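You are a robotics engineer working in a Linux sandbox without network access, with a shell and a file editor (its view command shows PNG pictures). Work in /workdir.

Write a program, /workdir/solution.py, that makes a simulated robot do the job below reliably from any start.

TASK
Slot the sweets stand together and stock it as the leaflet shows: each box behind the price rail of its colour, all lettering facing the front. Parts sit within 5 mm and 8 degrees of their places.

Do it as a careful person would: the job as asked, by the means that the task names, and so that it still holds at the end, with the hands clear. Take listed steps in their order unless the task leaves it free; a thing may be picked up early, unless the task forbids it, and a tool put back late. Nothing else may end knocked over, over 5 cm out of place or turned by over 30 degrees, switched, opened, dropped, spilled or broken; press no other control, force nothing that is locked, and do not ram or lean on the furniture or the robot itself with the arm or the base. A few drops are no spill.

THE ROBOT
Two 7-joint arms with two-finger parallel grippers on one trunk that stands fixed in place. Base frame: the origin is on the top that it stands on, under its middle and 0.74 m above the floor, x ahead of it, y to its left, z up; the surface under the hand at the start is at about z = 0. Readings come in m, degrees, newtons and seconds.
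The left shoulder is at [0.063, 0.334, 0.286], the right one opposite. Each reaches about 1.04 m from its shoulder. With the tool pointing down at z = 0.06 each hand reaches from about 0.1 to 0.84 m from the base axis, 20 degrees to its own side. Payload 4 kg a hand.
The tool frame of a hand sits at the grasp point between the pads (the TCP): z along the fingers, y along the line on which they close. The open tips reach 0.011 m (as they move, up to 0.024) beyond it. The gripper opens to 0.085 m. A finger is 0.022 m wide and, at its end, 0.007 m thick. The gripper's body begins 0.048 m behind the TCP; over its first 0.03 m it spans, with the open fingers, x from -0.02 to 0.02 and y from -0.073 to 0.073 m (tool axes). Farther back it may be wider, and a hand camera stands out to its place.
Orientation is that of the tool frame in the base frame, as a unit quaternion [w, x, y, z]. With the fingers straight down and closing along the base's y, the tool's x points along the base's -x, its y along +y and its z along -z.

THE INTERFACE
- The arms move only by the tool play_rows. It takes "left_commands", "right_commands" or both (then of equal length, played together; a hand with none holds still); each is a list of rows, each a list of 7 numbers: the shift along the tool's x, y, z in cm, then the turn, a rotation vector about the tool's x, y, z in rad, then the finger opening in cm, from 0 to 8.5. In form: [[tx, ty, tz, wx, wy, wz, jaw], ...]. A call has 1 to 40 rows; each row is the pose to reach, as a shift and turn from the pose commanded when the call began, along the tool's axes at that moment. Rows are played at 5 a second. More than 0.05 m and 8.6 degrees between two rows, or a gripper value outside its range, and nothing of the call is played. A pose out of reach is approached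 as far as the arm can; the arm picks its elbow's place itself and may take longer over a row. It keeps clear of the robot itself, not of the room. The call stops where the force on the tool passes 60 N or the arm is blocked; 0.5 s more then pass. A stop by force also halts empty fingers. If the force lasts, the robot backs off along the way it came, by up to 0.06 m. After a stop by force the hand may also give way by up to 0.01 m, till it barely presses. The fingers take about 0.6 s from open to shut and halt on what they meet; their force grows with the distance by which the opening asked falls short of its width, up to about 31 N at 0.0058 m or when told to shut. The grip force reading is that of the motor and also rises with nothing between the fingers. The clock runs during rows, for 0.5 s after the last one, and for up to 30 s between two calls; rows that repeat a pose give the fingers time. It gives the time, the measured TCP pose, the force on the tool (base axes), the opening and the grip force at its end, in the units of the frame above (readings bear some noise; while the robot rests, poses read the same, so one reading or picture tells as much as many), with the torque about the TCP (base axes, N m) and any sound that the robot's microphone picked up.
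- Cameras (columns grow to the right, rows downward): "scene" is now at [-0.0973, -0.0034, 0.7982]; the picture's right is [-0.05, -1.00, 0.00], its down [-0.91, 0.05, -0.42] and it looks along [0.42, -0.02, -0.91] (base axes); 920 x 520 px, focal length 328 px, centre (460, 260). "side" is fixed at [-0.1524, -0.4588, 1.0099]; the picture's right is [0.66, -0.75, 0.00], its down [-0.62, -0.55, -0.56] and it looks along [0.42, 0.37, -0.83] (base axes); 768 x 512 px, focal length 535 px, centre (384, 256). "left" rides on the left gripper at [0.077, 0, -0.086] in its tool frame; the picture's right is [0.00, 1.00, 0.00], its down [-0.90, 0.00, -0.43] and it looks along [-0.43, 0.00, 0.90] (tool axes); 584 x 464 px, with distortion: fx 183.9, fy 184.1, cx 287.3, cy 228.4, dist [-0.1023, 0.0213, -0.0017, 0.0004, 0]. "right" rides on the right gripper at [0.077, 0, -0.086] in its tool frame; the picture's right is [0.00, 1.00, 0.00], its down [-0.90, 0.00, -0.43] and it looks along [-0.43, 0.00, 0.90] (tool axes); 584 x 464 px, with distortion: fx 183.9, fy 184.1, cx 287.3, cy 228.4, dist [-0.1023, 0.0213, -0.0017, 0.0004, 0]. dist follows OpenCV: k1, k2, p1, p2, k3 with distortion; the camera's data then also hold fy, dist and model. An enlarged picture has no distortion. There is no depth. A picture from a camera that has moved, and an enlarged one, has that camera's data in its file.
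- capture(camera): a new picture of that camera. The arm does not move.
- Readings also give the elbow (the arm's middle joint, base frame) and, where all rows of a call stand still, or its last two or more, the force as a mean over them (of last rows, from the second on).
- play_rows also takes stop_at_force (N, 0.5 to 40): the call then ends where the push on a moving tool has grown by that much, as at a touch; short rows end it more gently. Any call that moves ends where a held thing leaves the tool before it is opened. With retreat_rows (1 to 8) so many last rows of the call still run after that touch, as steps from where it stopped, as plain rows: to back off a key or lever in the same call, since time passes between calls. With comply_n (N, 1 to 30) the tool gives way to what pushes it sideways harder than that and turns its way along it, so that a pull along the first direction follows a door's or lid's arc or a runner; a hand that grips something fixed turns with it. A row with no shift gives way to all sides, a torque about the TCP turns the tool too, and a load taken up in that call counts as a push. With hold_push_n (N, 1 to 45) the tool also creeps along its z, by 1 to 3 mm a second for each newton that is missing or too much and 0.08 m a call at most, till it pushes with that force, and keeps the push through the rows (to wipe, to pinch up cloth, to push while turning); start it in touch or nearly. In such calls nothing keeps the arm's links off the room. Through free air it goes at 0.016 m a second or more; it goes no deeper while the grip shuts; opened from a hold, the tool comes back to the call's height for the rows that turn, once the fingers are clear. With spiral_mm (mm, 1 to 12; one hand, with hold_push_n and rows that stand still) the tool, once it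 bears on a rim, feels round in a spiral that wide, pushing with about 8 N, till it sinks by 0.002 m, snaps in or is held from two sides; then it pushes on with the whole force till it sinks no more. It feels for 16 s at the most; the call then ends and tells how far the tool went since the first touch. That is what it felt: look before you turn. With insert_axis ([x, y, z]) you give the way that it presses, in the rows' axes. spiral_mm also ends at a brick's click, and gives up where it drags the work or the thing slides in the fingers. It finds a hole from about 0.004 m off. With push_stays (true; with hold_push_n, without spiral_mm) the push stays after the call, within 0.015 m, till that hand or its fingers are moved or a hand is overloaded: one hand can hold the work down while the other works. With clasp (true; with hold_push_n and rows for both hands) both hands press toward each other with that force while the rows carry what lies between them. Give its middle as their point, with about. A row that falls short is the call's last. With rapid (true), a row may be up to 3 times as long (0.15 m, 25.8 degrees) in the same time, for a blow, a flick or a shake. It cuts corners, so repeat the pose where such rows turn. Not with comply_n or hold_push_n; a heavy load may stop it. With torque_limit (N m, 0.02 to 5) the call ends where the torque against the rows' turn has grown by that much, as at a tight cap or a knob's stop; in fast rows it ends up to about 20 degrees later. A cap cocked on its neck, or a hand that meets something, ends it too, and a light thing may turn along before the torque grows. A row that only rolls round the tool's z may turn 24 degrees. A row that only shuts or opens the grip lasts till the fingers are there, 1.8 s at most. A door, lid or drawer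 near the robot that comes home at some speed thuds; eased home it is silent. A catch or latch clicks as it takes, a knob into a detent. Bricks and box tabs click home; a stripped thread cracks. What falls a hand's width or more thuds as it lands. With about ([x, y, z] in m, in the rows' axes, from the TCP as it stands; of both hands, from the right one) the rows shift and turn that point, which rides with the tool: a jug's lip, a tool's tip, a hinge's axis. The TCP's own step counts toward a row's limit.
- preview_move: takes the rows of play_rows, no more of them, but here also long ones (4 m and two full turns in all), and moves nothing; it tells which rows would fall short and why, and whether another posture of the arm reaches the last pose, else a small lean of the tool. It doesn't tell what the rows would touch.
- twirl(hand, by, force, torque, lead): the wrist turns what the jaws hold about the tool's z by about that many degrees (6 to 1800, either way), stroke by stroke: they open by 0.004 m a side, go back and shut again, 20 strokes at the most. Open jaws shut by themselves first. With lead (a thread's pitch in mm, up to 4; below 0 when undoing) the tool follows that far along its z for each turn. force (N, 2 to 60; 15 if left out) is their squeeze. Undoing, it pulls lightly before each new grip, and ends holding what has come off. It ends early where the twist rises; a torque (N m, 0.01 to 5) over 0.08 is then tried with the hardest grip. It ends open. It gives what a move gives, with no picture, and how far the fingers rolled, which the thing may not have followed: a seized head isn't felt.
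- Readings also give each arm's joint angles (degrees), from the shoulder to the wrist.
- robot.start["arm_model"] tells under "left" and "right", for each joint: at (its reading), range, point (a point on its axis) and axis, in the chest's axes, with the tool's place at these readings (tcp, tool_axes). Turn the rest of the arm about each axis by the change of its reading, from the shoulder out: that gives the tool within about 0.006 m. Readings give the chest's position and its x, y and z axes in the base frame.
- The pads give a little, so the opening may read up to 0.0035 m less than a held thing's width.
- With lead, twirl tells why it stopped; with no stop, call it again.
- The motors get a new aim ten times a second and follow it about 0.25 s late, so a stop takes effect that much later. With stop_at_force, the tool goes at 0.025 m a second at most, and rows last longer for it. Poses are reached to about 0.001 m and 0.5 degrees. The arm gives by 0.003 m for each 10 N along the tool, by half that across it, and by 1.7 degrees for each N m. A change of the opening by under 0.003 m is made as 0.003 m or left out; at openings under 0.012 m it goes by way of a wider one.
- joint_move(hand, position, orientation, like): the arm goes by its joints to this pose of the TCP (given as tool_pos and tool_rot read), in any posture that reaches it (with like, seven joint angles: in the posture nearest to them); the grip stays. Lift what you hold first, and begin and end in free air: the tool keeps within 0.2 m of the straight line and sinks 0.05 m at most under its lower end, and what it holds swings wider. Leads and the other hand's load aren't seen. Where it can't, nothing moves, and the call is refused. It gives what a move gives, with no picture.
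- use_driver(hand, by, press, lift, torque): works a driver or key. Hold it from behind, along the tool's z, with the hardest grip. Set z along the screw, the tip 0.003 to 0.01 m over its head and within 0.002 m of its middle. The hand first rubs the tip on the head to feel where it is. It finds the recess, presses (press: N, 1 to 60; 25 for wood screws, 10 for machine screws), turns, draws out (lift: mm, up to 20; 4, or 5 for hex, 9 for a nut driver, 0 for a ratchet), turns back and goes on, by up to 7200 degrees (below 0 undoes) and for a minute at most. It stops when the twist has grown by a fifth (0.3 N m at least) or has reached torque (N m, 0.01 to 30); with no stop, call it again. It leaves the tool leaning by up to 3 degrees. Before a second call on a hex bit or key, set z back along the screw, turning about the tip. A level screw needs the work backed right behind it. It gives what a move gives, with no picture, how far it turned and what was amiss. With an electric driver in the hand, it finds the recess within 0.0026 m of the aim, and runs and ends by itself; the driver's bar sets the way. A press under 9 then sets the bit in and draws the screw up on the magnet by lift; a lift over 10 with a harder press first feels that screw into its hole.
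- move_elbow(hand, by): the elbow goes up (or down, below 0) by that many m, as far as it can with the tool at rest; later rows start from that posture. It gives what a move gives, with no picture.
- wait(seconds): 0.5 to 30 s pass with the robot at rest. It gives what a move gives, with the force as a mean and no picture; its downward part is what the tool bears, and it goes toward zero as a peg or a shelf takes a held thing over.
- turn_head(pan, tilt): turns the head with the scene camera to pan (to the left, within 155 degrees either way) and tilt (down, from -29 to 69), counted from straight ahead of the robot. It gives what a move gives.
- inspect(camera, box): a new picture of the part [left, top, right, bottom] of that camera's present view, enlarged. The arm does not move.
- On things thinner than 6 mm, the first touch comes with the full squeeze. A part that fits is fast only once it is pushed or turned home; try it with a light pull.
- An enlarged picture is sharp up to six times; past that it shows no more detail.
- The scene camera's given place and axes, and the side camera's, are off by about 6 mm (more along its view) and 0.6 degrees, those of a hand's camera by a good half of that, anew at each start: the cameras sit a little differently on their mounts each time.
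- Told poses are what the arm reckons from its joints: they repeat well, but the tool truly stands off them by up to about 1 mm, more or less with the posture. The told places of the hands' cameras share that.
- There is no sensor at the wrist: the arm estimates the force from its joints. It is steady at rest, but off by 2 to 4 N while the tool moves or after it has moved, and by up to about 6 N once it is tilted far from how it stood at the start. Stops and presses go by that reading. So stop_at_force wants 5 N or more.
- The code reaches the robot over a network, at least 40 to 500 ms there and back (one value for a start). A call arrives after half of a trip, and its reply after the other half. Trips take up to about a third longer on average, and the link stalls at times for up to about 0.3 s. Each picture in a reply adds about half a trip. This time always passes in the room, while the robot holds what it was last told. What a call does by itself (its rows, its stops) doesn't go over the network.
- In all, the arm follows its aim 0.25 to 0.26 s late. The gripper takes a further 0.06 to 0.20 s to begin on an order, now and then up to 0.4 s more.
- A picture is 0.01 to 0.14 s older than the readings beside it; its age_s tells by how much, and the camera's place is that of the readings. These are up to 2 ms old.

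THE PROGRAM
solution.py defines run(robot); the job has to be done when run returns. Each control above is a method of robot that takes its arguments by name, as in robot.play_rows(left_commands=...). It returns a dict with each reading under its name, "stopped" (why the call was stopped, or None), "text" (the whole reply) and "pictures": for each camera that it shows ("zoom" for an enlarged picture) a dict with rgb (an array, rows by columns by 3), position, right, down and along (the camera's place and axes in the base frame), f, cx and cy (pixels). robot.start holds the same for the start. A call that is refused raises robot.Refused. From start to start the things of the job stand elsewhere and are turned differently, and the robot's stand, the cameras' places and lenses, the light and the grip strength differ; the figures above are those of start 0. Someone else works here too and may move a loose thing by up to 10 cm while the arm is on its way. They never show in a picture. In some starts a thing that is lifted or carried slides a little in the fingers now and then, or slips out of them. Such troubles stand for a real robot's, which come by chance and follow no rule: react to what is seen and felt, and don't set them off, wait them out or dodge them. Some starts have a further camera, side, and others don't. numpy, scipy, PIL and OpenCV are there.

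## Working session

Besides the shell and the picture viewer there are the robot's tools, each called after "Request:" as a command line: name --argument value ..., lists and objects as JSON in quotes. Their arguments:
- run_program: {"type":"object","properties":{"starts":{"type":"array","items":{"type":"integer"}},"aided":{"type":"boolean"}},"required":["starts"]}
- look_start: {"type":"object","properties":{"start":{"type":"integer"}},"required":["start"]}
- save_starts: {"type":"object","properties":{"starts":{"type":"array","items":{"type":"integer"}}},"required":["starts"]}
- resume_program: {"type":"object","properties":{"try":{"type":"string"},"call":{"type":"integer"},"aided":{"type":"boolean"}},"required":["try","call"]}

Start 0 reads:
t: 0.0
left_tool_pos: [0.3762, 0.0033, 0.2652]
left_tool_rot: [0.0, 0.0, 1.0, 0.0]
left_ft_force: [0.0, 0.0, 0.0]
left_moment: [0.0, 0.0, 0.0]
left_grip_width: 0.0851
left_gripper_force: 0.0
left_joint angles: [34.4, 23.0, -16.6, 86.5, 6.8, 71.4, 128.0]
left_elbow: [0.197, 0.243, 0.6741]
right_tool_pos: [0.4911, -0.3828, 0.3335]
right_tool_rot: [0.0, -0.001, 1.0, 0.0]
right_ft_force: [0.0, 0.0, 0.0]
right_moment: [0.0, 0.0, 0.0]
right_grip_width: 0.0851
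right_gripper_force: 0.0
right_joint angles: [37.6, 27.6, 72.0, 82.9, -26.2, 88.1, -146.7]
right_elbow: [0.2251, -0.2158, 0.656]
chest position: [-0.0, 0.0001, 0.2857]
chest axes: [[1.0, 0.0, 0.0], [0.0, 1.0, 0.0], [0.0, 0.0, 1.0]]
head pan, tilt: [-3.1, 65.2]
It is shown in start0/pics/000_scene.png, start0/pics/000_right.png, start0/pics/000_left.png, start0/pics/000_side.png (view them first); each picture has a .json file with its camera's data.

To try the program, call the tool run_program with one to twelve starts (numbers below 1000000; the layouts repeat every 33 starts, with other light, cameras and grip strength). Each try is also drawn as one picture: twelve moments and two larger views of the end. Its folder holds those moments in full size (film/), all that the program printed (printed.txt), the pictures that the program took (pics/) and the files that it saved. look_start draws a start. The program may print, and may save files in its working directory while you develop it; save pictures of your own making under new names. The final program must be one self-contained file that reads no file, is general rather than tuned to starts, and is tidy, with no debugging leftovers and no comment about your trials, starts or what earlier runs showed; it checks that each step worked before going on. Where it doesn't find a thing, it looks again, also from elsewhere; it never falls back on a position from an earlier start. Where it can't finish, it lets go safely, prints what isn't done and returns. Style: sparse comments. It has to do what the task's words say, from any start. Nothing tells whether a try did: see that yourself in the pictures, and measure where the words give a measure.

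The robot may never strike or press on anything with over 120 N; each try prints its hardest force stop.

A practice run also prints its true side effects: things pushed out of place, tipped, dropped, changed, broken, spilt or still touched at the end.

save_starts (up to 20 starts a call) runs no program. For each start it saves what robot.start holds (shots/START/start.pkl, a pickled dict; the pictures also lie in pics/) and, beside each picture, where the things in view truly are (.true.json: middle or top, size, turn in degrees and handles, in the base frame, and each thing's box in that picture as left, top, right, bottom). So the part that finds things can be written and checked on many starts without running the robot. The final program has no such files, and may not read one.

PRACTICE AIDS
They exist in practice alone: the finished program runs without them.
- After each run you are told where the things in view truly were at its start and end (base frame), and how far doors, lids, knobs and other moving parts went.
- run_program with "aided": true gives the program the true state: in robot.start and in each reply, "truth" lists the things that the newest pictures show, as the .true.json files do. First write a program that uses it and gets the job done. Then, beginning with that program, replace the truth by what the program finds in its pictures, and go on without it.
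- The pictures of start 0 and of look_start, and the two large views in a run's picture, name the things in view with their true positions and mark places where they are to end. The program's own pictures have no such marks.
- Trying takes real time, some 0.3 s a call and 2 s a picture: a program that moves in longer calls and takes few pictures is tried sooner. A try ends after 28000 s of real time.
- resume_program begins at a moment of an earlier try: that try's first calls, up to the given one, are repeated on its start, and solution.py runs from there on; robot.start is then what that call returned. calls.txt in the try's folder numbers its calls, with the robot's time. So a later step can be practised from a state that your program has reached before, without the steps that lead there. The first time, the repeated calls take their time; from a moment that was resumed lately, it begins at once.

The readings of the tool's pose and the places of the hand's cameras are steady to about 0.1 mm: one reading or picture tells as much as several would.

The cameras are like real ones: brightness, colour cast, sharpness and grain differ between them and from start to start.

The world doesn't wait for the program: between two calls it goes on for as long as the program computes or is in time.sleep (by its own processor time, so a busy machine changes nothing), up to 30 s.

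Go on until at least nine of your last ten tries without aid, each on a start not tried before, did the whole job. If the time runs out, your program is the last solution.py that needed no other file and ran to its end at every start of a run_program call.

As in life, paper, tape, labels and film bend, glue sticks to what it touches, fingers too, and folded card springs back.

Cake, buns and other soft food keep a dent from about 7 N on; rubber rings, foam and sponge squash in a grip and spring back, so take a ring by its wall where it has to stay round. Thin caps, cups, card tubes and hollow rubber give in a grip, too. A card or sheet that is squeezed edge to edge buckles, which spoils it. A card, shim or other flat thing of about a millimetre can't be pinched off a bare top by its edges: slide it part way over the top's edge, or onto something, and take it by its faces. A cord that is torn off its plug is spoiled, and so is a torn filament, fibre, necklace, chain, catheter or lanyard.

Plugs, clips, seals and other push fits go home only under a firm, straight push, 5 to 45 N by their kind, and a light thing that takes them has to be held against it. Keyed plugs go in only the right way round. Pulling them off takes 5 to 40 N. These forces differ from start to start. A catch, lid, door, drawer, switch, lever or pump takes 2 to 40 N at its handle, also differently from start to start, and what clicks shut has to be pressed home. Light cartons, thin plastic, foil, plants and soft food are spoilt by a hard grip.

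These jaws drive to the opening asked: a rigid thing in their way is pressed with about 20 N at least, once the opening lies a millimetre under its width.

```bash
cd /workdir; ls -laR . | head -50; cat start0/pics/*.json; nproc; free -g; python3 -c "import cv2, scipy, numpy; print(cv2.__version__, scipy.__version__, numpy.__version__)"; pip list 2>/dev/null
```

```text
.:
total 16
drwxr-xr-x  4 agent agent 4096 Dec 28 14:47 .
drwxr-xr-x 22 root  root  4096 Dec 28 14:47 ..
drwxr-xr-x  2 agent agent 4096 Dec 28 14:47 pics
drwxr-xr-x  3 agent agent 4096 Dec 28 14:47 start0

./pics:
total 8
drwxr-xr-x 2 agent agent 4096 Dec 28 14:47 .
drwxr-xr-x 4 agent agent 4096 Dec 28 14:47 ..

./start0:
total 12
drwxr-xr-x 3 agent agent 4096 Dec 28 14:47 .
drwxr-xr-x 4 agent agent 4096 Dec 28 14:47 ..
drwxr-xr-x 2 agent agent 4096 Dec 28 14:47 pics

./start0/pics:
total 2000
drwxr-xr-x 2 agent agent   4096 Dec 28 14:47 .
drwxr-xr-x 3 agent agent   4096 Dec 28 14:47 ..
-rw-r--r-- 1 agent agent    271 Jan  1  1970 000_left.json
-rw-r--r-- 1 agent agent 366324 Jan  1  1970 000_left.png
-rw-r--r-- 1 agent agent    272 Jan  1  1970 000_right.json
-rw-r--r-- 1 agent agent 421891 Jan  1  1970 000_right.png
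-rw-r--r-- 1 agent agent    199 Jan  1  1970 000_scene.json
-rw-r--r-- 1 agent agent 577569 Jan  1  1970 000_scene.png
-rw-r--r-- 1 agent agent    200 Jan  1  1970 000_side.json
-rw-r--r-- 1 agent agent 647070 Jan  1  1970 000_side.png
{"position": [0.2991, 0.0025, 0.3514], "right": [-0.0002, 1.0, -0.001], "down": [0.9028, 0.0006, 0.43], "along": [0.43, -0.0008, -0.9028], "f": 183.9, "cx": 287.3, "cy": 228.4, "fy": 184.1, "dist": [-0.1023, 0.0213, -0.0017, 0.0004, 0], "model": "radial", "age_s": 0.029}{"position": [0.4146, -0.3825, 0.4194], "right": [-0.0015, 1.0, -0.0008], "down": [0.903, 0.0017, 0.4295], "along": [0.4295, -0.0, -0.903], "f": 183.9, "cx": 287.3, "cy": 228.4, "fy": 184.1, "dist": [-0.1023, 0.0213, -0.0017, 0.0004, 0], "model": "radial", "age_s": 0.021}{"position": [-0.0973, -0.0034, 0.7982], "right": [-0.0544, -0.9985, 0.0], "down": [-0.9067, 0.0494, -0.419], "along": [0.4184, -0.0228, -0.908], "f": 327.8, "cx": 460.0, "cy": 260.0, "age_s": 0.021}{"position": [-0.1524, -0.4588, 1.0099], "right": [0.6595, -0.7517, 0.0], "down": [-0.6249, -0.5483, -0.5558], "along": [0.4177, 0.3665, -0.8313], "f": 535.1, "cx": 384.0, "cy": 256.0, "age_s": 0.099}2
               total        used        free      shared  buff/cache   available
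Mem:               3           0           3           0           0           3
Swap:              0           0           0
4.12.0 1.16.1 2.3.5
```

View /workdir/start0/pics/000_scene.png

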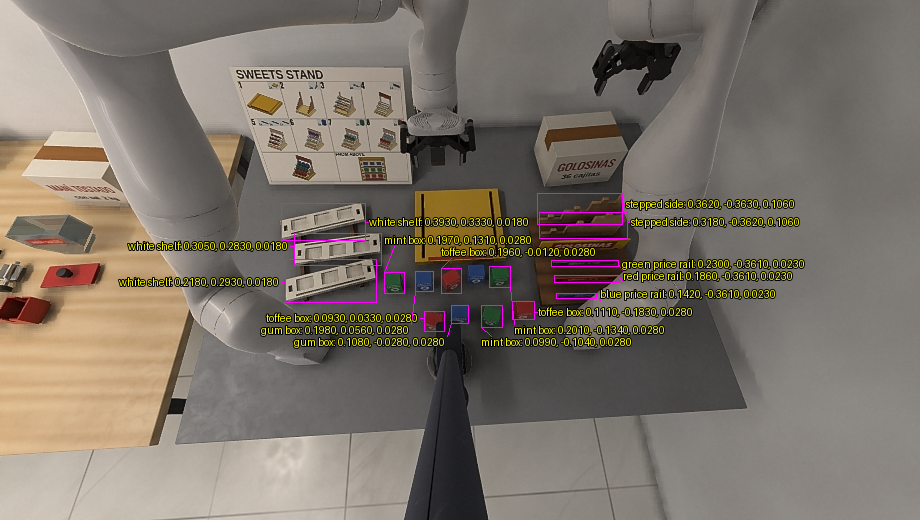

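View /workdir/start0/pics/000_right.png

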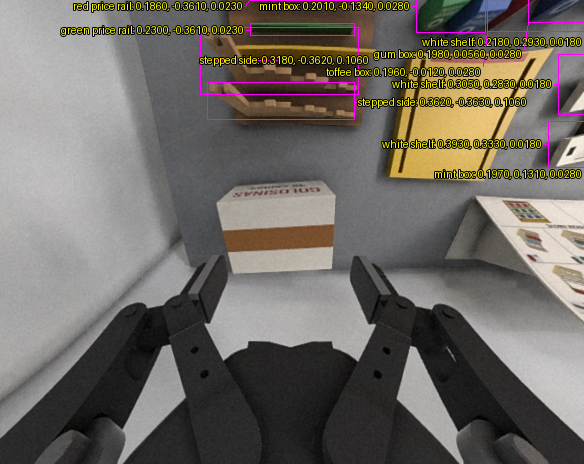

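View /workdir/start0/pics/000_left.png

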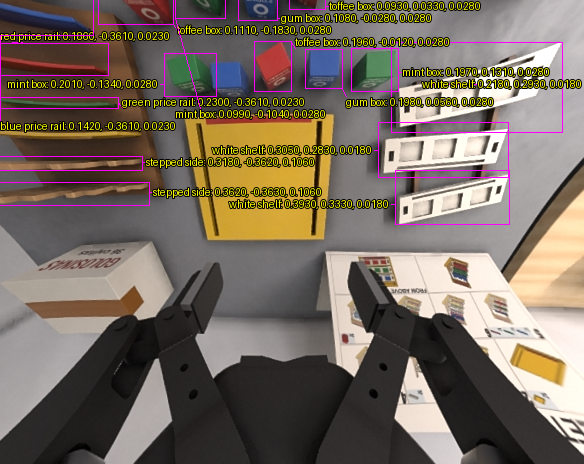

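View /workdir/start0/pics/000_side.png

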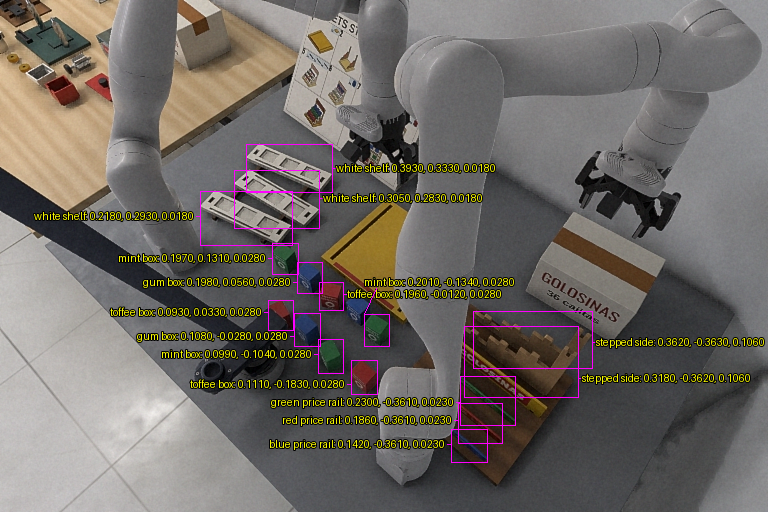

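Request:
save_starts --starts '[0,1,2,3,4,5,6,7,8,9,10,11,12,13,14,15,16,17,18,19]'

```text
shots/0: start.pkl, pics/000_scene.true.json, pics/000_right.true.json, pics/000_left.true.json, pics/000_side.true.json
shots/1: start.pkl, pics/000_scene.true.json, pics/000_right.true.json, pics/000_left.true.json, pics/000_side.true.json
shots/2: start.pkl, pics/000_scene.true.json, pics/000_right.true.json, pics/000_left.true.json, pics/000_side.true.json
shots/3: start.pkl, pics/000_scene.true.json, pics/000_right.true.json, pics/000_left.true.json, pics/000_side.true.json
shots/4: start.pkl, pics/000_scene.true.json, pics/000_right.true.json, pics/000_left.true.json, pics/000_side.true.json
shots/5: start.pkl, pics/000_scene.true.json, pics/000_right.true.json, pics/000_left.true.json, pics/000_side.true.json
shots/6: start.pkl, pics/000_scene.true.json, pics/000_right.true.json, pics/000_left.true.json, pics/000_side.true.json
shots/7: start.pkl, pics/000_scene.true.json, pics/000_right.true.json, pics/000_left.true.json, pics/000_side.true.json
shots/8: start.pkl, pics/000_scene.true.json, pics/000_right.true.json, pics/000_left.true.json, pics/000_side.true.json
shots/9: start.pkl, pics/000_scene.true.json, pics/000_right.true.json, pics/000_left.true.json, pics/000_side.true.json
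shots/10: start.pkl, pics/000_scene.true.json, pics/000_right.true.json, pics/000_left.true.json, pics/000_side.true.json
shots/11: start.pkl, pics/000_scene.true.json, pics/000_right.true.json, pics/000_left.true.json, pics/000_side.true.json
shots/12: start.pkl, pics/000_scene.true.json, pics/000_right.true.json, pics/000_left.true.json, pics/000_side.true.json
shots/13: start.pkl, pics/000_scene.true.json, pics/000_right.true.json, pics/000_left.true.json, pics/000_side.true.json
shots/14: start.pkl, pics/000_scene.true.json, pics/000_right.true.json, pics/000_left.true.json, pics/000_side.true.json
shots/15: start.pkl, pics/000_scene.true.json, pics/000_right.true.json, pics/000_left.true.json, pics/000_side.true.json
shots/16: start.pkl, pics/000_scene.true.json, pics/000_right.true.json, pics/000_left.true.json, pics/000_side.true.json
shots/17: start.pkl, pics/000_scene.true.json, pics/000_right.true.json, pics/000_left.true.json, pics/000_side.true.json
shots/18: start.pkl, pics/000_scene.true.json, pics/000_right.true.json, pics/000_left.true.json, pics/000_side.true.json
shots/19: start.pkl, pics/000_scene.true.json, pics/000_right.true.json, pics/000_left.true.json, pics/000_side.true.json
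```

```bash
cd /workdir; ls -R shots/0; cat shots/0/pics/000_scene.true.json; python3 -c "
import pickle
d=pickle.load(open('shots/0/start.pkl','rb'))
for k,v in d.items():
    if k=='pictures':
        for c,p in v.items(): print(c,{a:(b if a!='rgb' else b.shape) for a,b in p.items()})
    else: print(k,':',v)
"
```

```text
shots/0:
pics
start.pkl

shots/0/pics:
000_left.json
000_left.png
000_left.true.json
000_right.json
000_right.png
000_right.true.json
000_scene.json
000_scene.png
000_scene.true.json
000_side.json
000_side.png
000_side.true.json
{"time_s": 0.0, "things": [{"name": "stepped side", "centre": [0.318, -0.362, 0.106], "size": [0.204, 0.008, 0.2], "yaw": -91.0, "tilt": 0, "foot_top_z": [0.006, 0.206], "box": [539, 212, 627, 238]}, {"name": "stepped side", "centre": [0.362, -0.363, 0.106], "size": [0.204, 0.008, 0.2], "yaw": -91.0, "tilt": 0, "foot_top_z": [0.006, 0.206], "box": [537, 193, 622, 224]}, {"name": "white shelf", "centre": [0.218, 0.293, 0.018], "size": [0.22, 0.056, 0.012], "yaw": -77.0, "tilt": 0, "foot_top_z": [0.012, 0.024], "box": [285, 259, 376, 302]}, {"name": "red price rail", "centre": [0.186, -0.361, 0.023], "size": [0.17, 0.004, 0.026], "yaw": -91.0, "tilt": 0, "foot_top_z": [0.01, 0.036], "box": [554, 275, 619, 282]}, {"name": "toffee box", "centre": [0.196, -0.012, 0.028], "size": [0.04, 0.03, 0.056], "yaw": -63.0, "tilt": 0, "foot_top_z": [0.0, 0.056], "box": [441, 268, 461, 293]}, {"name": "toffee box", "centre": [0.111, -0.183, 0.028], "size": [0.04, 0.03, 0.056], "yaw": 90.0, "tilt": 0, "foot_top_z": [0.0, 0.056], "box": [512, 301, 534, 319]}, {"name": "toffee box", "centre": [0.093, 0.033, 0.028], "size": [0.04, 0.03, 0.056], "yaw": -108.0, "tilt": 0, "foot_top_z": [0.0, 0.056], "box": [424, 311, 444, 331]}, {"name": "white shelf",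 "centre": [0.305, 0.283, 0.018], "size": [0.22, 0.056, 0.012], "yaw": 96.0, "tilt": 0, "foot_top_z": [0.012, 0.024], "box": [294, 233, 381, 265]}, {"name": "green price rail", "centre": [0.23, -0.361, 0.023], "size": [0.17, 0.004, 0.026], "yaw": -91.0, "tilt": 0, "foot_top_z": [0.01, 0.036], "box": [551, 260, 618, 266]}, {"name": "mint box", "centre": [0.201, -0.134, 0.028], "size": [0.04, 0.03, 0.056], "yaw": -83.0, "tilt": 0, "foot_top_z": [0.0, 0.056], "box": [489, 266, 510, 287]}, {"name": "mint box", "centre": [0.197, 0.131, 0.028], "size": [0.04, 0.03, 0.056], "yaw": -85.0, "tilt": 0, "foot_top_z": [0.0, 0.056], "box": [384, 272, 404, 293]}, {"name": "mint box", "centre": [0.099, -0.104, 0.028], "size": [0.04, 0.03, 0.056], "yaw": -110.0, "tilt": 0, "foot_top_z": [0.0, 0.056], "box": [481, 305, 502, 327]}, {"name": "white shelf", "centre": [0.393, 0.333, 0.018], "size": [0.22, 0.056, 0.012], "yaw": -77.0, "tilt": 0, "foot_top_z": [0.012, 0.024], "box": [281, 203, 365, 240]}, {"name": "blue price rail", "centre": [0.142, -0.361, 0.023], "size": [0.17, 0.004, 0.026], "yaw": -91.0, "tilt": 0, "foot_top_z": [0.01, 0.036], "box": [556, 293, 596, 298]}, {"name": "gum box", "centre": [0.198, 0.056, 0.028], "size": [0.04, 0.03, 0.056], "yaw": -89.0, "tilt": 0, "foot_top_z": [0.0, 0.056], "box": [415, 271, 433, 291]}, {"name": "gum box", "centre": [0.108, -0.028, 0.028], "size": [0.04, 0.03, 0.056], "yaw": -94.0, "tilt": 0, "foot_top_z": [0.0, 0.056], "box": [451, 305, 468, 323]}]}stopped : None
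text : t: 0.0
left_tool_pos: [0.3762, 0.0033, 0.2652]
left_tool_rot: [0.0, 0.0, 1.0, 0.0]
left_ft_force: [0.0, 0.0, 0.0]
left_moment: [0.0, 0.0, 0.0]
left_grip_width: 0.0851
left_gripper_force: 0.0
left_joint angles: [34.4, 23.0, -16.6, 86.5, 6.8, 71.4, 128.0]
left_elbow: [0.197, 0.243, 0.6741]
right_tool_pos: [0.4911, -0.3828, 0.3335]
right_tool_rot: [0.0, -0.001, 1.0, 0.0]
right_ft_force: [0.0, 0.0, 0.0]
right_moment: [0.0, 0.0, 0.0]
right_grip_width: 0.0851
right_gripper_force: 0.0
right_joint angles: [37.6, 27.6, 72.0, 82.9, -26.2, 88.1, -146.7]
right_elbow: [0.2251, -0.2158, 0.656]
chest position: [-0.0, 0.0001, 0.2857]
chest axes: [[1.0, 0.0, 0.0], [0.0, 1.0, 0.0], [0.0, 0.0, 1.0]]
head pan, tilt: [-3.1, 65.2]
t : 0.0
left_tool_pos : [0.3762, 0.0033, 0.2652]
left_tool_rot : [0.0, 0.0, 1.0, 0.0]
left_ft_force : [0.0, 0.0, 0.0]
left_moment : [0.0, 0.0, 0.0]
left_grip_width : 0.0851
left_gripper_force : 0.0
left_joint angles : [34.4, 23.0, -16.6, 86.5, 6.8, 71.4, 128.0]
left_elbow : [0.197, 0.243, 0.6741]
right_tool_pos : [0.4911, -0.3828, 0.3335]
right_tool_rot : [0.0, -0.001, 1.0, 0.0]
right_ft_force : [0.0, 0.0, 0.0]
right_moment : [0.0, 0.0, 0.0]
right_grip_width : 0.0851
right_gripper_force : 0.0
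right_joint angles : [37.6, 27.6, 72.0, 82.9, -26.2, 88.1, -146.7]
right_elbow : [0.2251, -0.2158, 0.656]
chest position : [-0.0, 0.0001, 0.2857]
chest axes : [[1.0, 0.0, 0.0], [0.0, 1.0, 0.0], [0.0, 0.0, 1.0]]
head pan, tilt : [-3.1, 65.2]
scene {'position': array([-0.0973, -0.0034,  0.7982]), 'right': array([-0.0544, -0.9985,  0.    ]), 'down': array([-0.9067,  0.0494, -0.419 ]), 'along': array([ 0.4184, -0.0228, -0.908 ]), 'f': 327.8, 'cx': 460.0, 'cy': 260.0, 'age_s': 0.021, 'rgb': (520, 920, 3)}
right {'position': array([ 0.4146, -0.3825,  0.4194]), 'right': array([-1.5e-03,  1.0e+00, -8.0e-04]), 'down': array([0.903 , 0.0017, 0.4295]), 'along': array([ 0.4295, -0.    , -0.903 ]), 'f': 183.9, 'cx': 287.3, 'cy': 228.4, 'fy': 184.1, 'dist': array([-0.1023,  0.0213, -0.0017,  0.0004,  0.    ]), 'model': 'radial', 'age_s': 0.021, 'rgb': (464, 584, 3)}
left {'position': array([0.2991, 0.0025, 0.3514]), 'right': array([-2.e-04,  1.e+00, -1.e-03]), 'down': array([9.028e-01, 6.000e-04, 4.300e-01]), 'along': array([ 4.300e-01, -8.000e-04, -9.028e-01]), 'f': 183.9, 'cx': 287.3, 'cy': 228.4, 'fy': 184.1, 'dist': array([-0.1023,  0.0213, -0.0017,  0.0004,  0.    ]), 'model': 'radial', 'age_s': 0.029, 'rgb': (464, 584, 3)}
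side {'position': array([-0.1524, -0.4588,  1.0099]), 'right': array([ 0.6595, -0.7517,  0.    ]), 'down': array([-0.6249, -0.5483, -0.5558]), 'along': array([ 0.4177,  0.3665, -0.8313]), 'f': 535.1, 'cx': 384.0, 'cy': 256.0, 'age_s': 0.099, 'rgb': (512, 768, 3)}
arm_model : {'left': {'at': [34.4, 22.99, -16.64, 86.53, 6.79, 71.4, 128.03], 'range': [[-175.0, 175.0], [-126.0, 126.0], [-175.0, 175.0], [2.0, 145.0], [-175.0, 175.0], [-117.0, 117.0], [-175.0, 175.0]], 'point': [[0.06, 0.33, -0.1283], [0.063, 0.3344, 0.0], [0.1344, 0.2933, 0.1937], [0.1974, 0.2427, 0.3881], [0.3144, 0.083, 0.3225], [0.3762, 0.0038, 0.2889], [0.3762, 0.0036, 0.1214]], 'axis': [[0.0, 0.0, -1.0], [0.565, 0.8251, 0.0], [0.3223, -0.2207, 0.9205], [0.7588, 0.6416, -0.1119], [0.5844, -0.7466, -0.3178], [0.7875, 0.6164, 0.0002], [0.0008, -0.0008, -1.0]], 'slides': [False, False, False, False, False, False, False], 'tcp': [0.3763, 0.0035, -0.0206], 'tool_axes': [[-1.0, -0.0004, -0.0008], [-0.0004, 1.0, -0.0008], [0.0008, -0.0008, -1.0]]}, 'right': {'at': [37.57, 27.62, 72.02, 82.89, -26.16, 88.11, -146.68], 'range': [[-175.0, 175.0], [-126.0, 126.0], [-175.0, 175.0], [2.0, 145.0], [-175.0, 175.0], [-117.0, 117.0], [-175.0, 175.0]], 'point': [[0.06, -0.33, -0.1283], [0.0633, -0.3343, 0.0], [0.1445, -0.2798, 0.1864], [0.2248, -0.2155, 0.37], [0.4022, -0.3248, 0.3605], [0.4908, -0.3827, 0.3571], [0.491, -0.3827, 0.1896]], 'axis': [[0.0, 0.0, 1.0], [-0.6097, 0.7926, 0.0], [-0.3674, -0.2827, -0.8861], [0.4798, 0.7585, -0.4409], [-0.8361, 0.5476, 0.0324], [0.5479, 0.8365, -0.0003], [-0.0003, 0.0006, 1.0]], 'slides': [False, False, False, False, False, False, False], 'tcp': [0.491, -0.3827, 0.0476], 'tool_axes': [[-1.0, -0.0016, -0.0003], [-0.0016, 1.0, -0.0006], [0.0003, -0.0006, -1.0]]}}
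```

```bash
cd /workdir; python3 -c "
import pickle,json,cv2,numpy as np
ims=[]
for s in range(20):
    d=pickle.load(open(f'shots/{s}/start.pkl','rb'))
    p=d['pictures']['scene']
    print(s,list(d['pictures']),p['position'],p['f'],p['rgb'].shape,d['head pan, tilt'],d['left_tool_pos'],d['right_tool_pos'],d['chest position'], d['pictures']['left']['f'],d['pictures']['left']['rgb'].shape)
    im=p['rgb'][20:400,200:720,::-1].copy()
    cv2.putText(im,str(s),(5,25),0,1,(0,0,255),2)
    ims.append(im)
for k in range(0,20,9):
    l=ims[k:k+9]
    while len(l)<9:l.append(np.zeros_like(l[0]))
    cv2.imwrite(f'm{k}.png',np.vstack([np.hstack(l[i*3:i*3+3]) for i in range(3)]))
"
```

```text
0 ['scene', 'right', 'left', 'side'] [-0.0973 -0.0034  0.7982] 327.8 (520, 920, 3) [-3.1, 65.2] [0.3762, 0.0033, 0.2652] [0.4911, -0.3828, 0.3335] [-0.0, 0.0001, 0.2857] 183.9 (464, 584, 3)
1 ['scene', 'right', 'left', 'side'] [-0.1007 -0.0244  0.7993] 332.1 (520, 920, 3) [-22.3, 64.3] [0.4534, -0.0765, 0.3219] [0.4351, -0.6142, 0.2745] [0.0, -0.0001, 0.2859] 183.9 (464, 584, 3)
2 ['scene', 'right', 'left', 'side'] [-0.0974 -0.015   0.7995] 400.5 (520, 920, 3) [-13.5, 64.1] [0.4521, -0.0837, 0.3326] [0.4731, -0.5164, 0.3239] [0.0001, -0.0, 0.2858] 183.9 (464, 584, 3)
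3 ['scene', 'right', 'left', 'side'] [-0.0977 -0.0311  0.8044] 327.0 (520, 920, 3) [-26.5, 60.0] [0.3727, -0.0515, 0.2742] [0.4198, -0.6241, 0.3131] [-0.0002, -0.0, 0.286] 183.9 (464, 584, 3)
4 ['scene', 'right', 'left', 'side'] [-0.0951  0.0204  0.8028] 338.8 (520, 920, 3) [17.4, 61.2] [0.4566, 0.3946, 0.3432] [0.373, -0.0488, 0.3051] [-0.0001, 0.0, 0.2858] 183.9 (464, 584, 3)
5 ['scene', 'right', 'left', 'side'] [-0.0932 -0.0138  0.8029] 329.4 (520, 920, 3) [-11.7, 61.1] [0.5427, -0.0005, 0.3081] [0.2088, -0.7814, 0.2651] [-0.0, 0.0001, 0.2856] 183.9 (464, 584, 3)
6 ['scene', 'right', 'left', 'side'] [-0.1011 -0.0237  0.7988] 381.8 (520, 920, 3) [-21.9, 64.7] [0.376, -0.0038, 0.2497] [0.2087, -0.7816, 0.2876] [-0.0001, -0.0001, 0.2858] 183.9 (464, 584, 3)
7 ['scene', 'right', 'left', 'side'] [-0.0908  0.0073  0.8042] 350.4 (520, 920, 3) [6.0, 60.0] [0.5002, 0.2128, 0.2503] [0.4242, -0.1777, 0.2865] [-0.0002, 0.0001, 0.2858] 183.9 (464, 584, 3)
8 ['scene', 'right', 'left', 'side'] [-0.0967 -0.0177  0.8007] 398.2 (520, 920, 3) [-15.6, 63.0] [0.3716, -0.0594, 0.3345] [0.4443, -0.5748, 0.2774] [-0.0001, 0.0001, 0.2858] 183.9 (464, 584, 3)
9 ['scene', 'right', 'left', 'side'] [-0.1063  0.0228  0.7947] 346.7 (520, 920, 3) [23.0, 68.5] [0.5467, 0.4892, 0.2533] [0.3723, -0.0549, 0.3105] [0.0001, -0.0, 0.2857] 183.9 (464, 584, 3)
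10 ['scene', 'right', 'left', 'side'] [-0.1002 -0.0039  0.7959] 326.0 (520, 920, 3) [-3.7, 67.4] [0.3764, 0.0005, 0.2768] [0.4815, -0.4576, 0.2522] [0.0001, 0.0001, 0.2859] 183.9 (464, 584, 3)
11 ['scene', 'right', 'left', 'side'] [-0.0942 -0.0046  0.8008] 336.8 (520, 920, 3) [-4.0, 62.9] [0.4429, 0.1245, 0.2511] [0.4807, -0.2537, 0.3293] [-0.0, -0.0, 0.2858] 183.9 (464, 584, 3)
12 ['scene', 'right', 'left', 'side'] [-0.0989 -0.0157  0.7983] 426.3 (520, 920, 3) [-14.4, 65.1] [0.5429, -0.0265, 0.3328] [0.4315, -0.5881, 0.3344] [-0.0002, -0.0, 0.2858] 183.9 (464, 584, 3)
13 ['scene', 'right', 'left', 'side'] [-0.098  -0.0033  0.7976] 331.2 (520, 920, 3) [-3.1, 65.8] [0.376, -0.0104, 0.25] [0.4529, -0.433, 0.3018] [-0.0, 0.0, 0.2858] 183.9 (464, 584, 3)
14 ['scene', 'right', 'left', 'side'] [-0.0936 -0.0135  0.8025] 377.2 (520, 920, 3) [-11.5, 61.5] [0.3748, -0.0391, 0.2493] [0.3479, -0.501, 0.3473] [0.0, -0.0, 0.2859] 183.9 (464, 584, 3)
15 ['scene', 'right', 'left', 'side'] [-0.103   0.0108  0.7946] 379.8 (520, 920, 3) [10.7, 68.8] [0.4919, 0.2314, 0.3018] [0.4183, -0.1915, 0.33] [-0.0001, -0.0002, 0.2859] 183.9 (464, 584, 3)
16 ['scene', 'right', 'left', 'side'] [-0.0931  0.0267  0.8069] 401.8 (520, 920, 3) [21.7, 57.9] [0.4548, 0.4317, 0.2872] [0.3728, -0.0474, 0.3484] [0.0, -0.0, 0.2858] 183.9 (464, 584, 3)
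17 ['scene', 'right', 'left', 'side'] [-0.0952 -0.0048  0.7999] 387.0 (520, 920, 3) [-4.3, 63.7] [0.539, -0.0701, 0.2914] [0.4407, -0.4777, 0.2456] [-0.0, 0.0001, 0.2857] 183.9 (464, 584, 3)
18 ['scene', 'right', 'left', 'side'] [-0.0948 -0.0161  0.8019] 343.7 (520, 920, 3) [-13.9, 62.0] [0.3731, -0.0473, 0.2712] [0.3921, -0.4317, 0.3108] [0.0001, 0.0001, 0.2857] 183.9 (464, 584, 3)
19 ['scene', 'right', 'left', 'side'] [-0.1059 -0.0376  0.8009] 379.7 (520, 920, 3) [-34.8, 62.9] [0.5423, -0.0377, 0.3056] [0.4529, -0.6009, 0.2725] [0.0, -0.0, 0.2858] 183.9 (464, 584, 3)
```

View /workdir/m0.png

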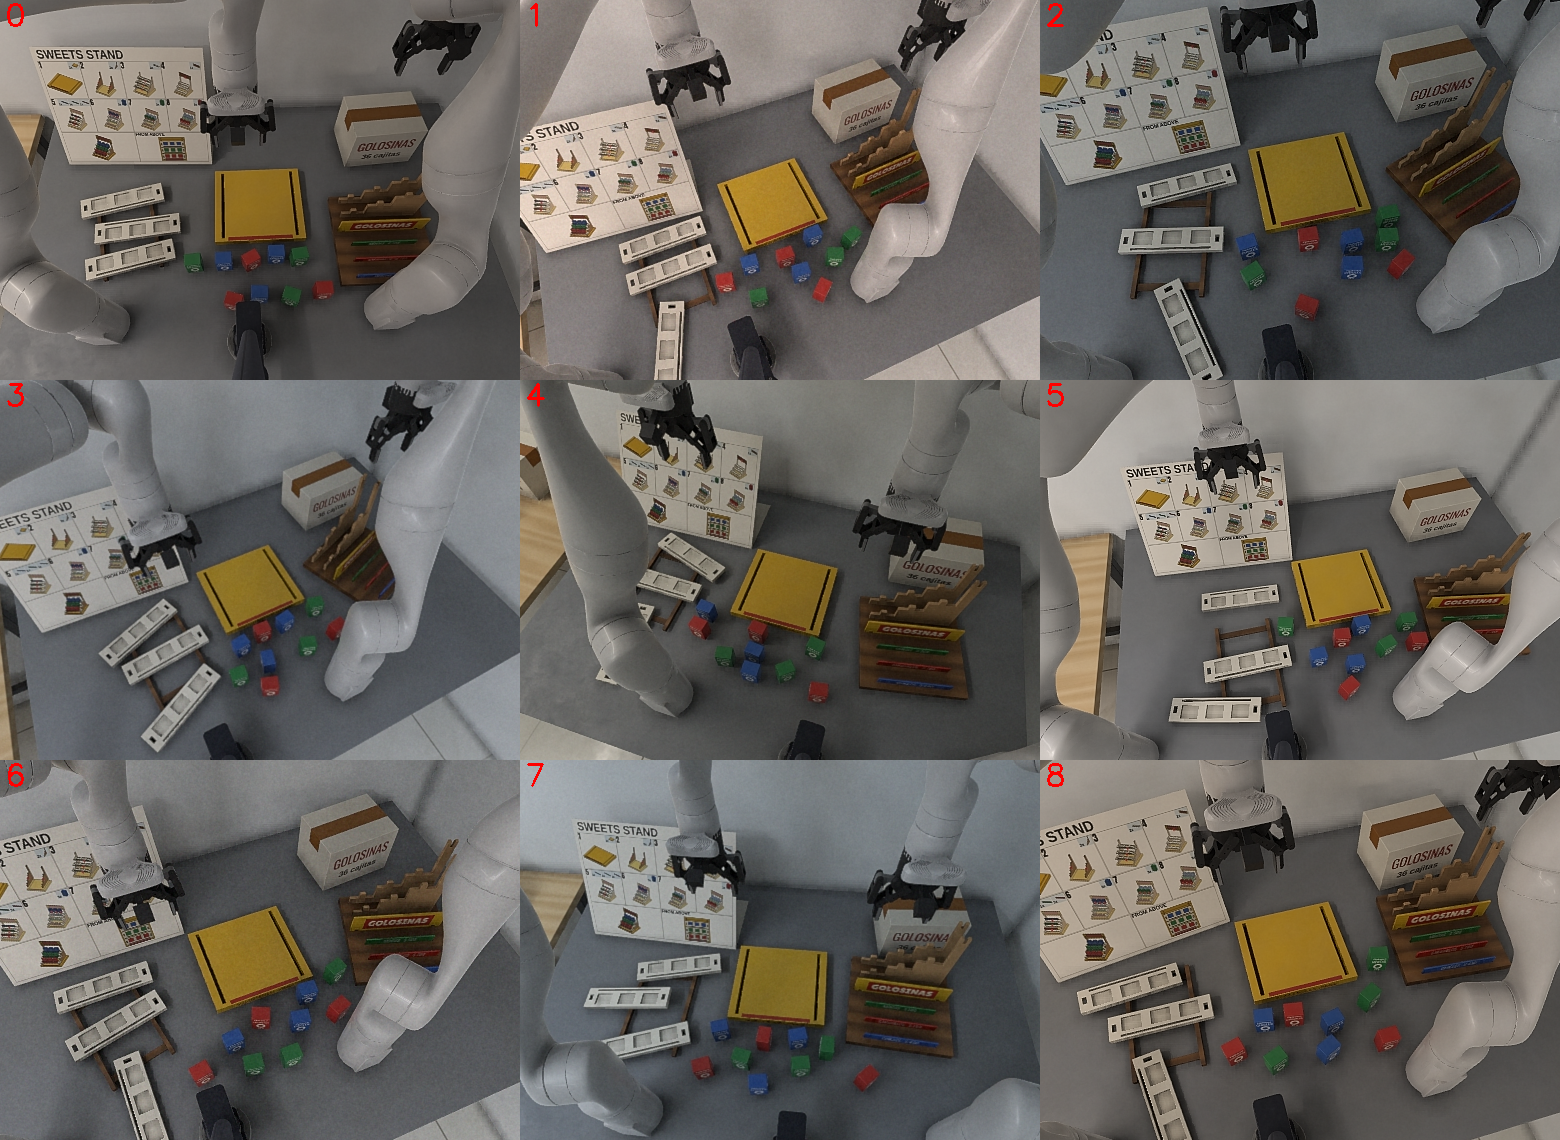

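View /workdir/m9.png

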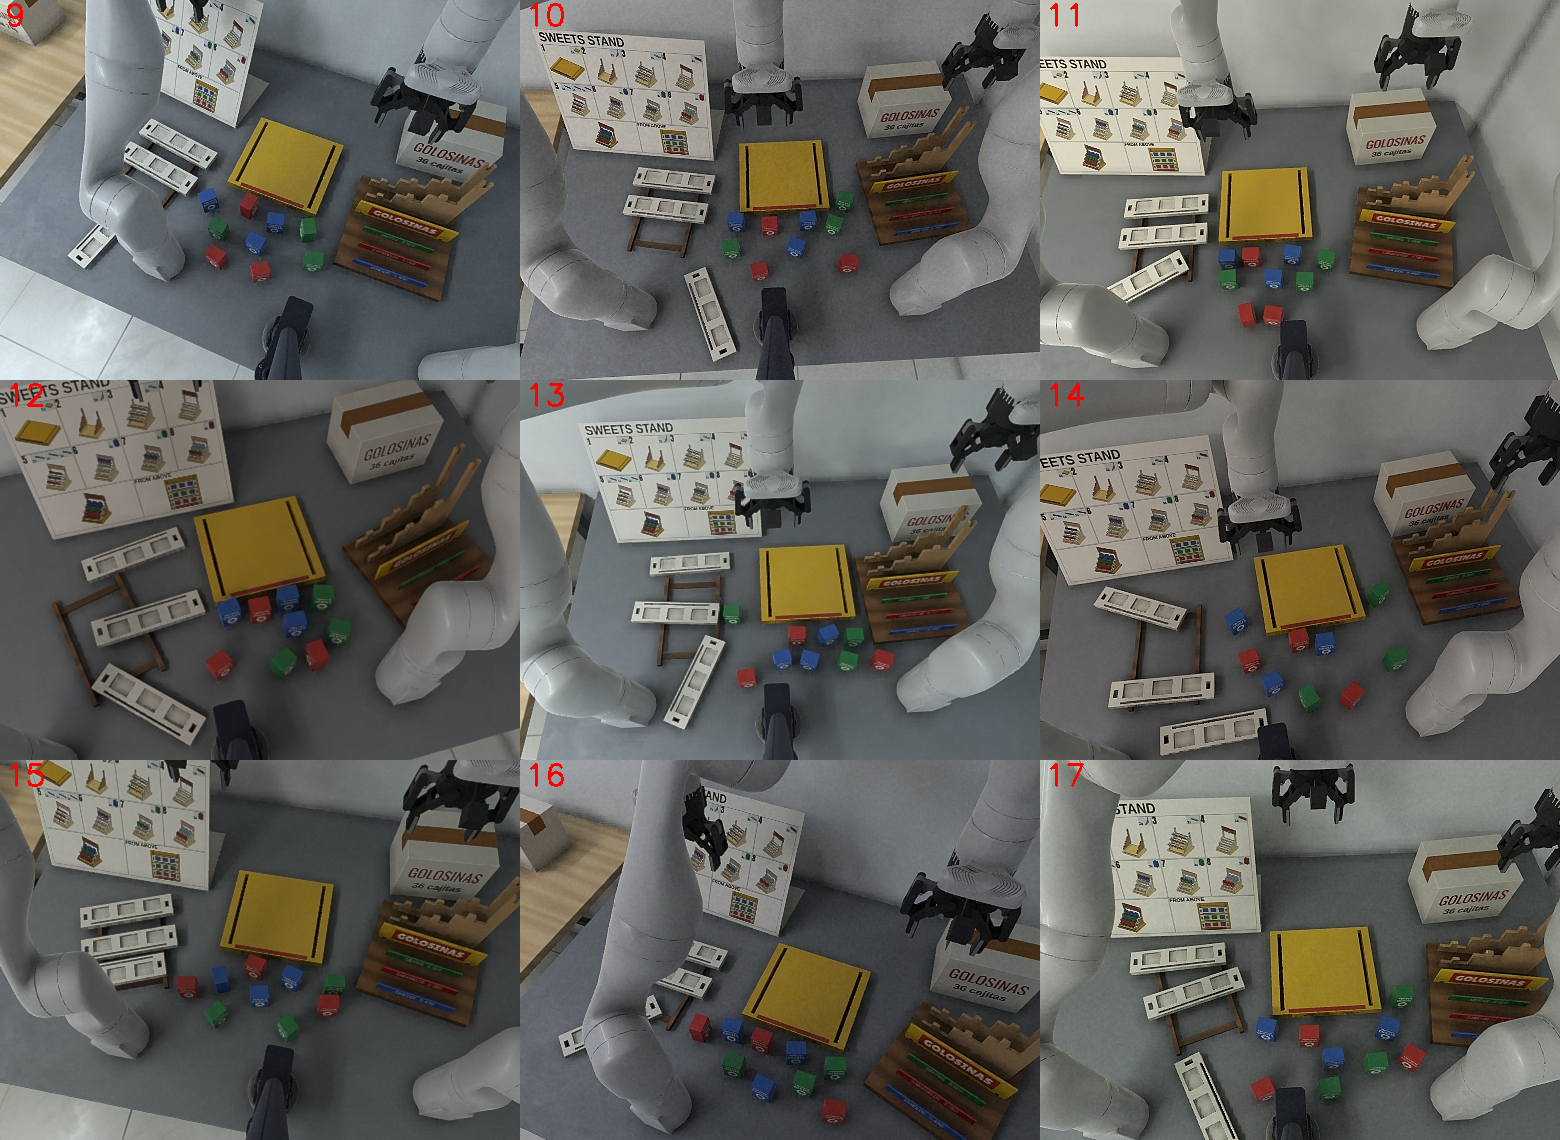

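```bash
cd /workdir; cat > tr.py <<'E'
import json,glob,sys
def truth(s):
    out={}
    for f in glob.glob(f'shots/{s}/pics/*.true.json'):
        for t in json.load(open(f))['things']:
            out[(t['name'],tuple(t['centre']))]=t
    return sorted(out.values(),key=lambda t:(t['name'],t['centre']))
if __name__=='__main__':
    for s in sys.argv[1:]:
        print('--',s)
        for t in truth(s): print({k:v for k,v in t.items() if k not in('box','tilt')} if len(sys.argv)<3 else f"{t['name']:18s} {t['centre']} {t['yaw']} {t['foot_top_z']}")
E
python3 tr.py 0; python3 tr.py 1 2 3 4 5 | cut -c1-80
cat > solution.py <<'E'
import numpy as np
def run(robot):
    robot.inspect(camera='scene', box=[225,55,420,190])
    robot.inspect(camera='scene', box=[230,75,330,135])
    robot.inspect(camera='scene', box=[315,75,415,135])
    robot.inspect(camera='scene', box=[240,110,340,170])
    robot.inspect(camera='scene', box=[315,110,415,170])
    robot.inspect(camera='scene', box=[260,145,410,190])
    robot.inspect(camera='scene', box=[380,180,540,340])
    robot.inspect(camera='scene', box=[520,180,680,310])
    robot.inspect(camera='scene', box=[270,190,400,310])
E
```

```text
-- 0
{'name': 'blue price rail', 'centre': [0.142, -0.361, 0.023], 'size': [0.17, 0.004, 0.026], 'yaw': -91.0, 'foot_top_z': [0.01, 0.036]}
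{'name': 'green price rail', 'centre': [0.23, -0.361, 0.023], 'size': [0.17, 0.004, 0.026], 'yaw': -91.0, 'foot_top_z': [0.01, 0.036]}
{'name': 'gum box', 'centre': [0.108, -0.028, 0.028], 'size': [0.04, 0.03, 0.056], 'yaw': -94.0, 'foot_top_z': [0.0, 0.056]}
{'name': 'gum box', 'centre': [0.198, 0.056, 0.028], 'size': [0.04, 0.03, 0.056], 'yaw': -89.0, 'foot_top_z': [0.0, 0.056]}
{'name': 'mint box', 'centre': [0.099, -0.104, 0.028], 'size': [0.04, 0.03, 0.056], 'yaw': -110.0, 'foot_top_z': [0.0, 0.056]}
{'name': 'mint box', 'centre': [0.197, 0.131, 0.028], 'size': [0.04, 0.03, 0.056], 'yaw': -85.0, 'foot_top_z': [0.0, 0.056]}
{'name': 'mint box', 'centre': [0.201, -0.134, 0.028], 'size': [0.04, 0.03, 0.056], 'yaw': -83.0, 'foot_top_z': [0.0, 0.056]}
{'name': 'red price rail', 'centre': [0.186, -0.361, 0.023], 'size': [0.17, 0.004, 0.026], 'yaw': -91.0, 'foot_top_z': [0.01, 0.036]}
{'name': 'stepped side', 'centre': [0.318, -0.362, 0.106], 'size': [0.204, 0.008, 0.2], 'yaw': -91.0, 'foot_top_z': [0.006, 0.206]}
{'name': 'stepped side', 'centre': [0.362, -0.363, 0.106], 'size': [0.204, 0.008, 0.2], 'yaw': -91.0, 'foot_top_z': [0.006, 0.206]}
{'name': 'toffee box', 'centre': [0.093, 0.033, 0.028], 'size': [0.04, 0.03, 0.056], 'yaw': -108.0, 'foot_top_z': [0.0, 0.056]}
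{'name': 'toffee box', 'centre': [0.111, -0.183, 0.028], 'size': [0.04, 0.03, 0.056], 'yaw': 90.0, 'foot_top_z': [0.0, 0.056]}
{'name': 'toffee box', 'centre': [0.196, -0.012, 0.028], 'size': [0.04, 0.03, 0.056], 'yaw': -63.0, 'foot_top_z': [0.0, 0.056]}
{'name': 'white shelf', 'centre': [0.218, 0.293, 0.018], 'size': [0.22, 0.056, 0.012], 'yaw': -77.0, 'foot_top_z': [0.012, 0.024]}
{'name': 'white shelf', 'centre': [0.305, 0.283, 0.018], 'size': [0.22, 0.056, 0.012], 'yaw': 96.0, 'foot_top_z': [0.012, 0.024]}
{'name': 'white shelf', 'centre': [0.393, 0.333, 0.018], 'size': [0.22, 0.056, 0.012], 'yaw': -77.0, 'foot_top_z': [0.012, 0.024]}
-- 1
blue price rail    [0.193, -0.542, 0.023] -86.0 [0.01, 0.036]
green price rail   [0.28, -0.536, 0.023] -86.0 [0.01, 0.036]
gum box            [0.141, -0.178, 0.028] -96.0 [0.0, 0.056]
gum box            [0.21, -0.071, 0.028] -96.0 [0.0, 0.056]
mint box           [0.122, -0.06, 0.028] -100.0 [0.0, 0.056]
mint box           [0.147, -0.273, 0.028] 66.0 [0.0, 0.056]
mint box           [0.177, -0.337, 0.028] -73.0 [0.0, 0.056]
red price rail     [0.236, -0.539, 0.023] -86.0 [0.01, 0.036]
stepped side       [0.368, -0.53, 0.106] -86.0 [0.006, 0.206]
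stepped side       [0.412, -0.527, 0.106] -86.0 [0.006, 0.206]
toffee box         [0.081, -0.207, 0.028] -51.0 [0.0, 0.056]
toffee box         [0.189, 0.0, 0.028] -102.0 [0.0, 0.056]
toffee box         [0.194, -0.159, 0.028] -93.0 [0.0, 0.056]
white shelf        [0.093, 0.171, 0.013] -18.0 [0.0, 0.025]
white shelf        [0.28, 0.115, 0.018] -90.0 [0.012, 0.024]
white shelf        [0.37, 0.115, 0.018] -90.0 [0.012, 0.024]
-- 2
blue price rail    [0.23, -0.532, 0.023] -69.0 [0.01, 0.036]
green price rail   [0.313, -0.501, 0.023] -69.0 [0.01, 0.036]
gum box            [0.177, -0.176, 0.028] -101.0 [0.0, 0.056]
gum box            [0.271, 0.024, 0.028] -83.0 [0.0, 0.056]
mint box           [0.205, 0.024, 0.028] 112.0 [0.0, 0.056]
mint box           [0.221, -0.266, 0.028] -101.0 [0.0, 0.056]
mint box           [0.272, -0.285, 0.028] -90.0 [0.0, 0.056]
red price rail     [0.272, -0.516, 0.023] -69.0 [0.01, 0.036]
stepped side       [0.395, -0.47, 0.106] -69.0 [0.006, 0.206]
stepped side       [0.436, -0.454, 0.106] -69.0 [0.006, 0.206]
toffee box         [0.115, -0.066, 0.028] -124.0 [0.0, 0.056]
toffee box         [0.161, -0.277, 0.028] -59.0 [0.0, 0.056]
toffee box         [0.26, -0.104, 0.028] -93.0 [0.0, 0.056]
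white shelf        [0.127, 0.172, 0.009] 16.0 [0.0, 0.018]
white shelf        [0.329, 0.181, 0.018] -102.0 [0.012, 0.024]
white shelf        [0.467, 0.134, 0.013] -83.0 [0.0, 0.026]
-- 3
blue price rail    [0.244, -0.626, 0.023] -68.0 [0.01, 0.036]
green price rail   [0.326, -0.593, 0.023] -68.0 [0.01, 0.036]
gum box            [0.18, -0.18, 0.028] 166.0 [0.0, 0.056]
gum box            [0.249, -0.138, 0.028] -82.0 [0.0, 0.056]
mint box           [0.172, -0.289, 0.028] -109.0 [0.0, 0.056]
mint box           [0.177, -0.099, 0.028] -96.0 [0.0, 0.056]
mint box           [0.266, -0.368, 0.028] -102.0 [0.0, 0.056]
red price rail     [0.285, -0.61, 0.023] -68.0 [0.01, 0.036]
stepped side       [0.408, -0.561, 0.106] -68.0 [0.006, 0.206]
stepped side       [0.449, -0.545, 0.106] -68.0 [0.006, 0.206]
toffee box         [0.121, -0.155, 0.028] -109.0 [0.0, 0.056]
toffee box         [0.181, -0.383, 0.028] -82.0 [0.0, 0.056]
toffee box         [0.26, -0.204, 0.028] -93.0 [0.0, 0.056]
white shelf        [0.177, 0.052, 0.013] -64.0 [0.0, 0.025]
white shelf        [0.321, 0.043, 0.018] -84.0 [0.012, 0.024]
white shelf        [0.416, 0.087, 0.018] -67.0 [0.012, 0.024]
-- 4
blue price rail    [0.249, -0.206, 0.023] -79.0 [0.01, 0.036]
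green price rail   [0.335, -0.19, 0.023] -79.0 [0.01, 0.036]
gum box            [0.161, 0.168, 0.028] -89.0 [0.0, 0.056]
gum box            [0.284, 0.336, 0.028] -96.0 [0.0, 0.056]
mint box           [0.179, 0.242, 0.028] -79.0 [0.0, 0.056]
mint box           [0.186, 0.091, 0.028] -52.0 [0.0, 0.056]
mint box           [0.266, 0.039, 0.028] -98.0 [0.0, 0.056]
red price rail     [0.292, -0.198, 0.023] -79.0 [0.01, 0.036]
stepped side       [0.422, -0.174, 0.106] -79.0 [0.006, 0.206]
stepped side       [0.465, -0.166, 0.106] -79.0 [0.006, 0.206]
toffee box         [0.16, 0.005, 0.028] -81.0 [0.0, 0.056]
toffee box         [0.234, 0.333, 0.028] 82.0 [0.0, 0.056]
toffee box         [0.267, 0.188, 0.028] -98.0 [0.0, 0.056]
white shelf        [0.149, 0.502, 0.009] -177.0 [0.0, 0.018]
white shelf        [0.334, 0.495, 0.018] -91.0 [0.012, 0.024]
white shelf        [0.445, 0.458, 0.018] -110.0 [0.012, 0.024]
-- 5
blue price rail    [0.145, -0.554, 0.023] -99.0 [0.01, 0.036]
green price rail   [0.232, -0.568, 0.023] -99.0 [0.01, 0.036]
gum box            [0.17, -0.213, 0.028] -93.0 [0.0, 0.056]
gum box            [0.207, -0.127, 0.028] -88.0 [0.0, 0.056]
mint box           [0.2, -0.305, 0.028] -73.0 [0.0, 0.056]
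mint box           [0.257, -0.383, 0.028] -96.0 [0.0, 0.056]
mint box           [0.311, -0.062, 0.028] -104.0 [0.0, 0.056]
red price rail     [0.189, -0.561, 0.023] -99.0 [0.01, 0.036]
stepped side       [0.319, -0.581, 0.106] -99.0 [0.006, 0.206]
stepped side       [0.362, -0.588, 0.106] -99.0 [0.006, 0.206]
toffee box         [0.113, -0.181, 0.028] -61.0 [0.0, 0.056]
toffee box         [0.196, -0.389, 0.028] -98.0 [0.0, 0.056]
toffee box         [0.247, -0.199, 0.028] -96.0 [0.0, 0.056]
white shelf        [0.131, 0.144, 0.016] 77.0 [0.0, 0.033]
white shelf        [0.231, 0.053, 0.018] -89.0 [0.012, 0.024]
white shelf        [0.442, 0.048, 0.006] 87.0 [0.0, 0.012]
```

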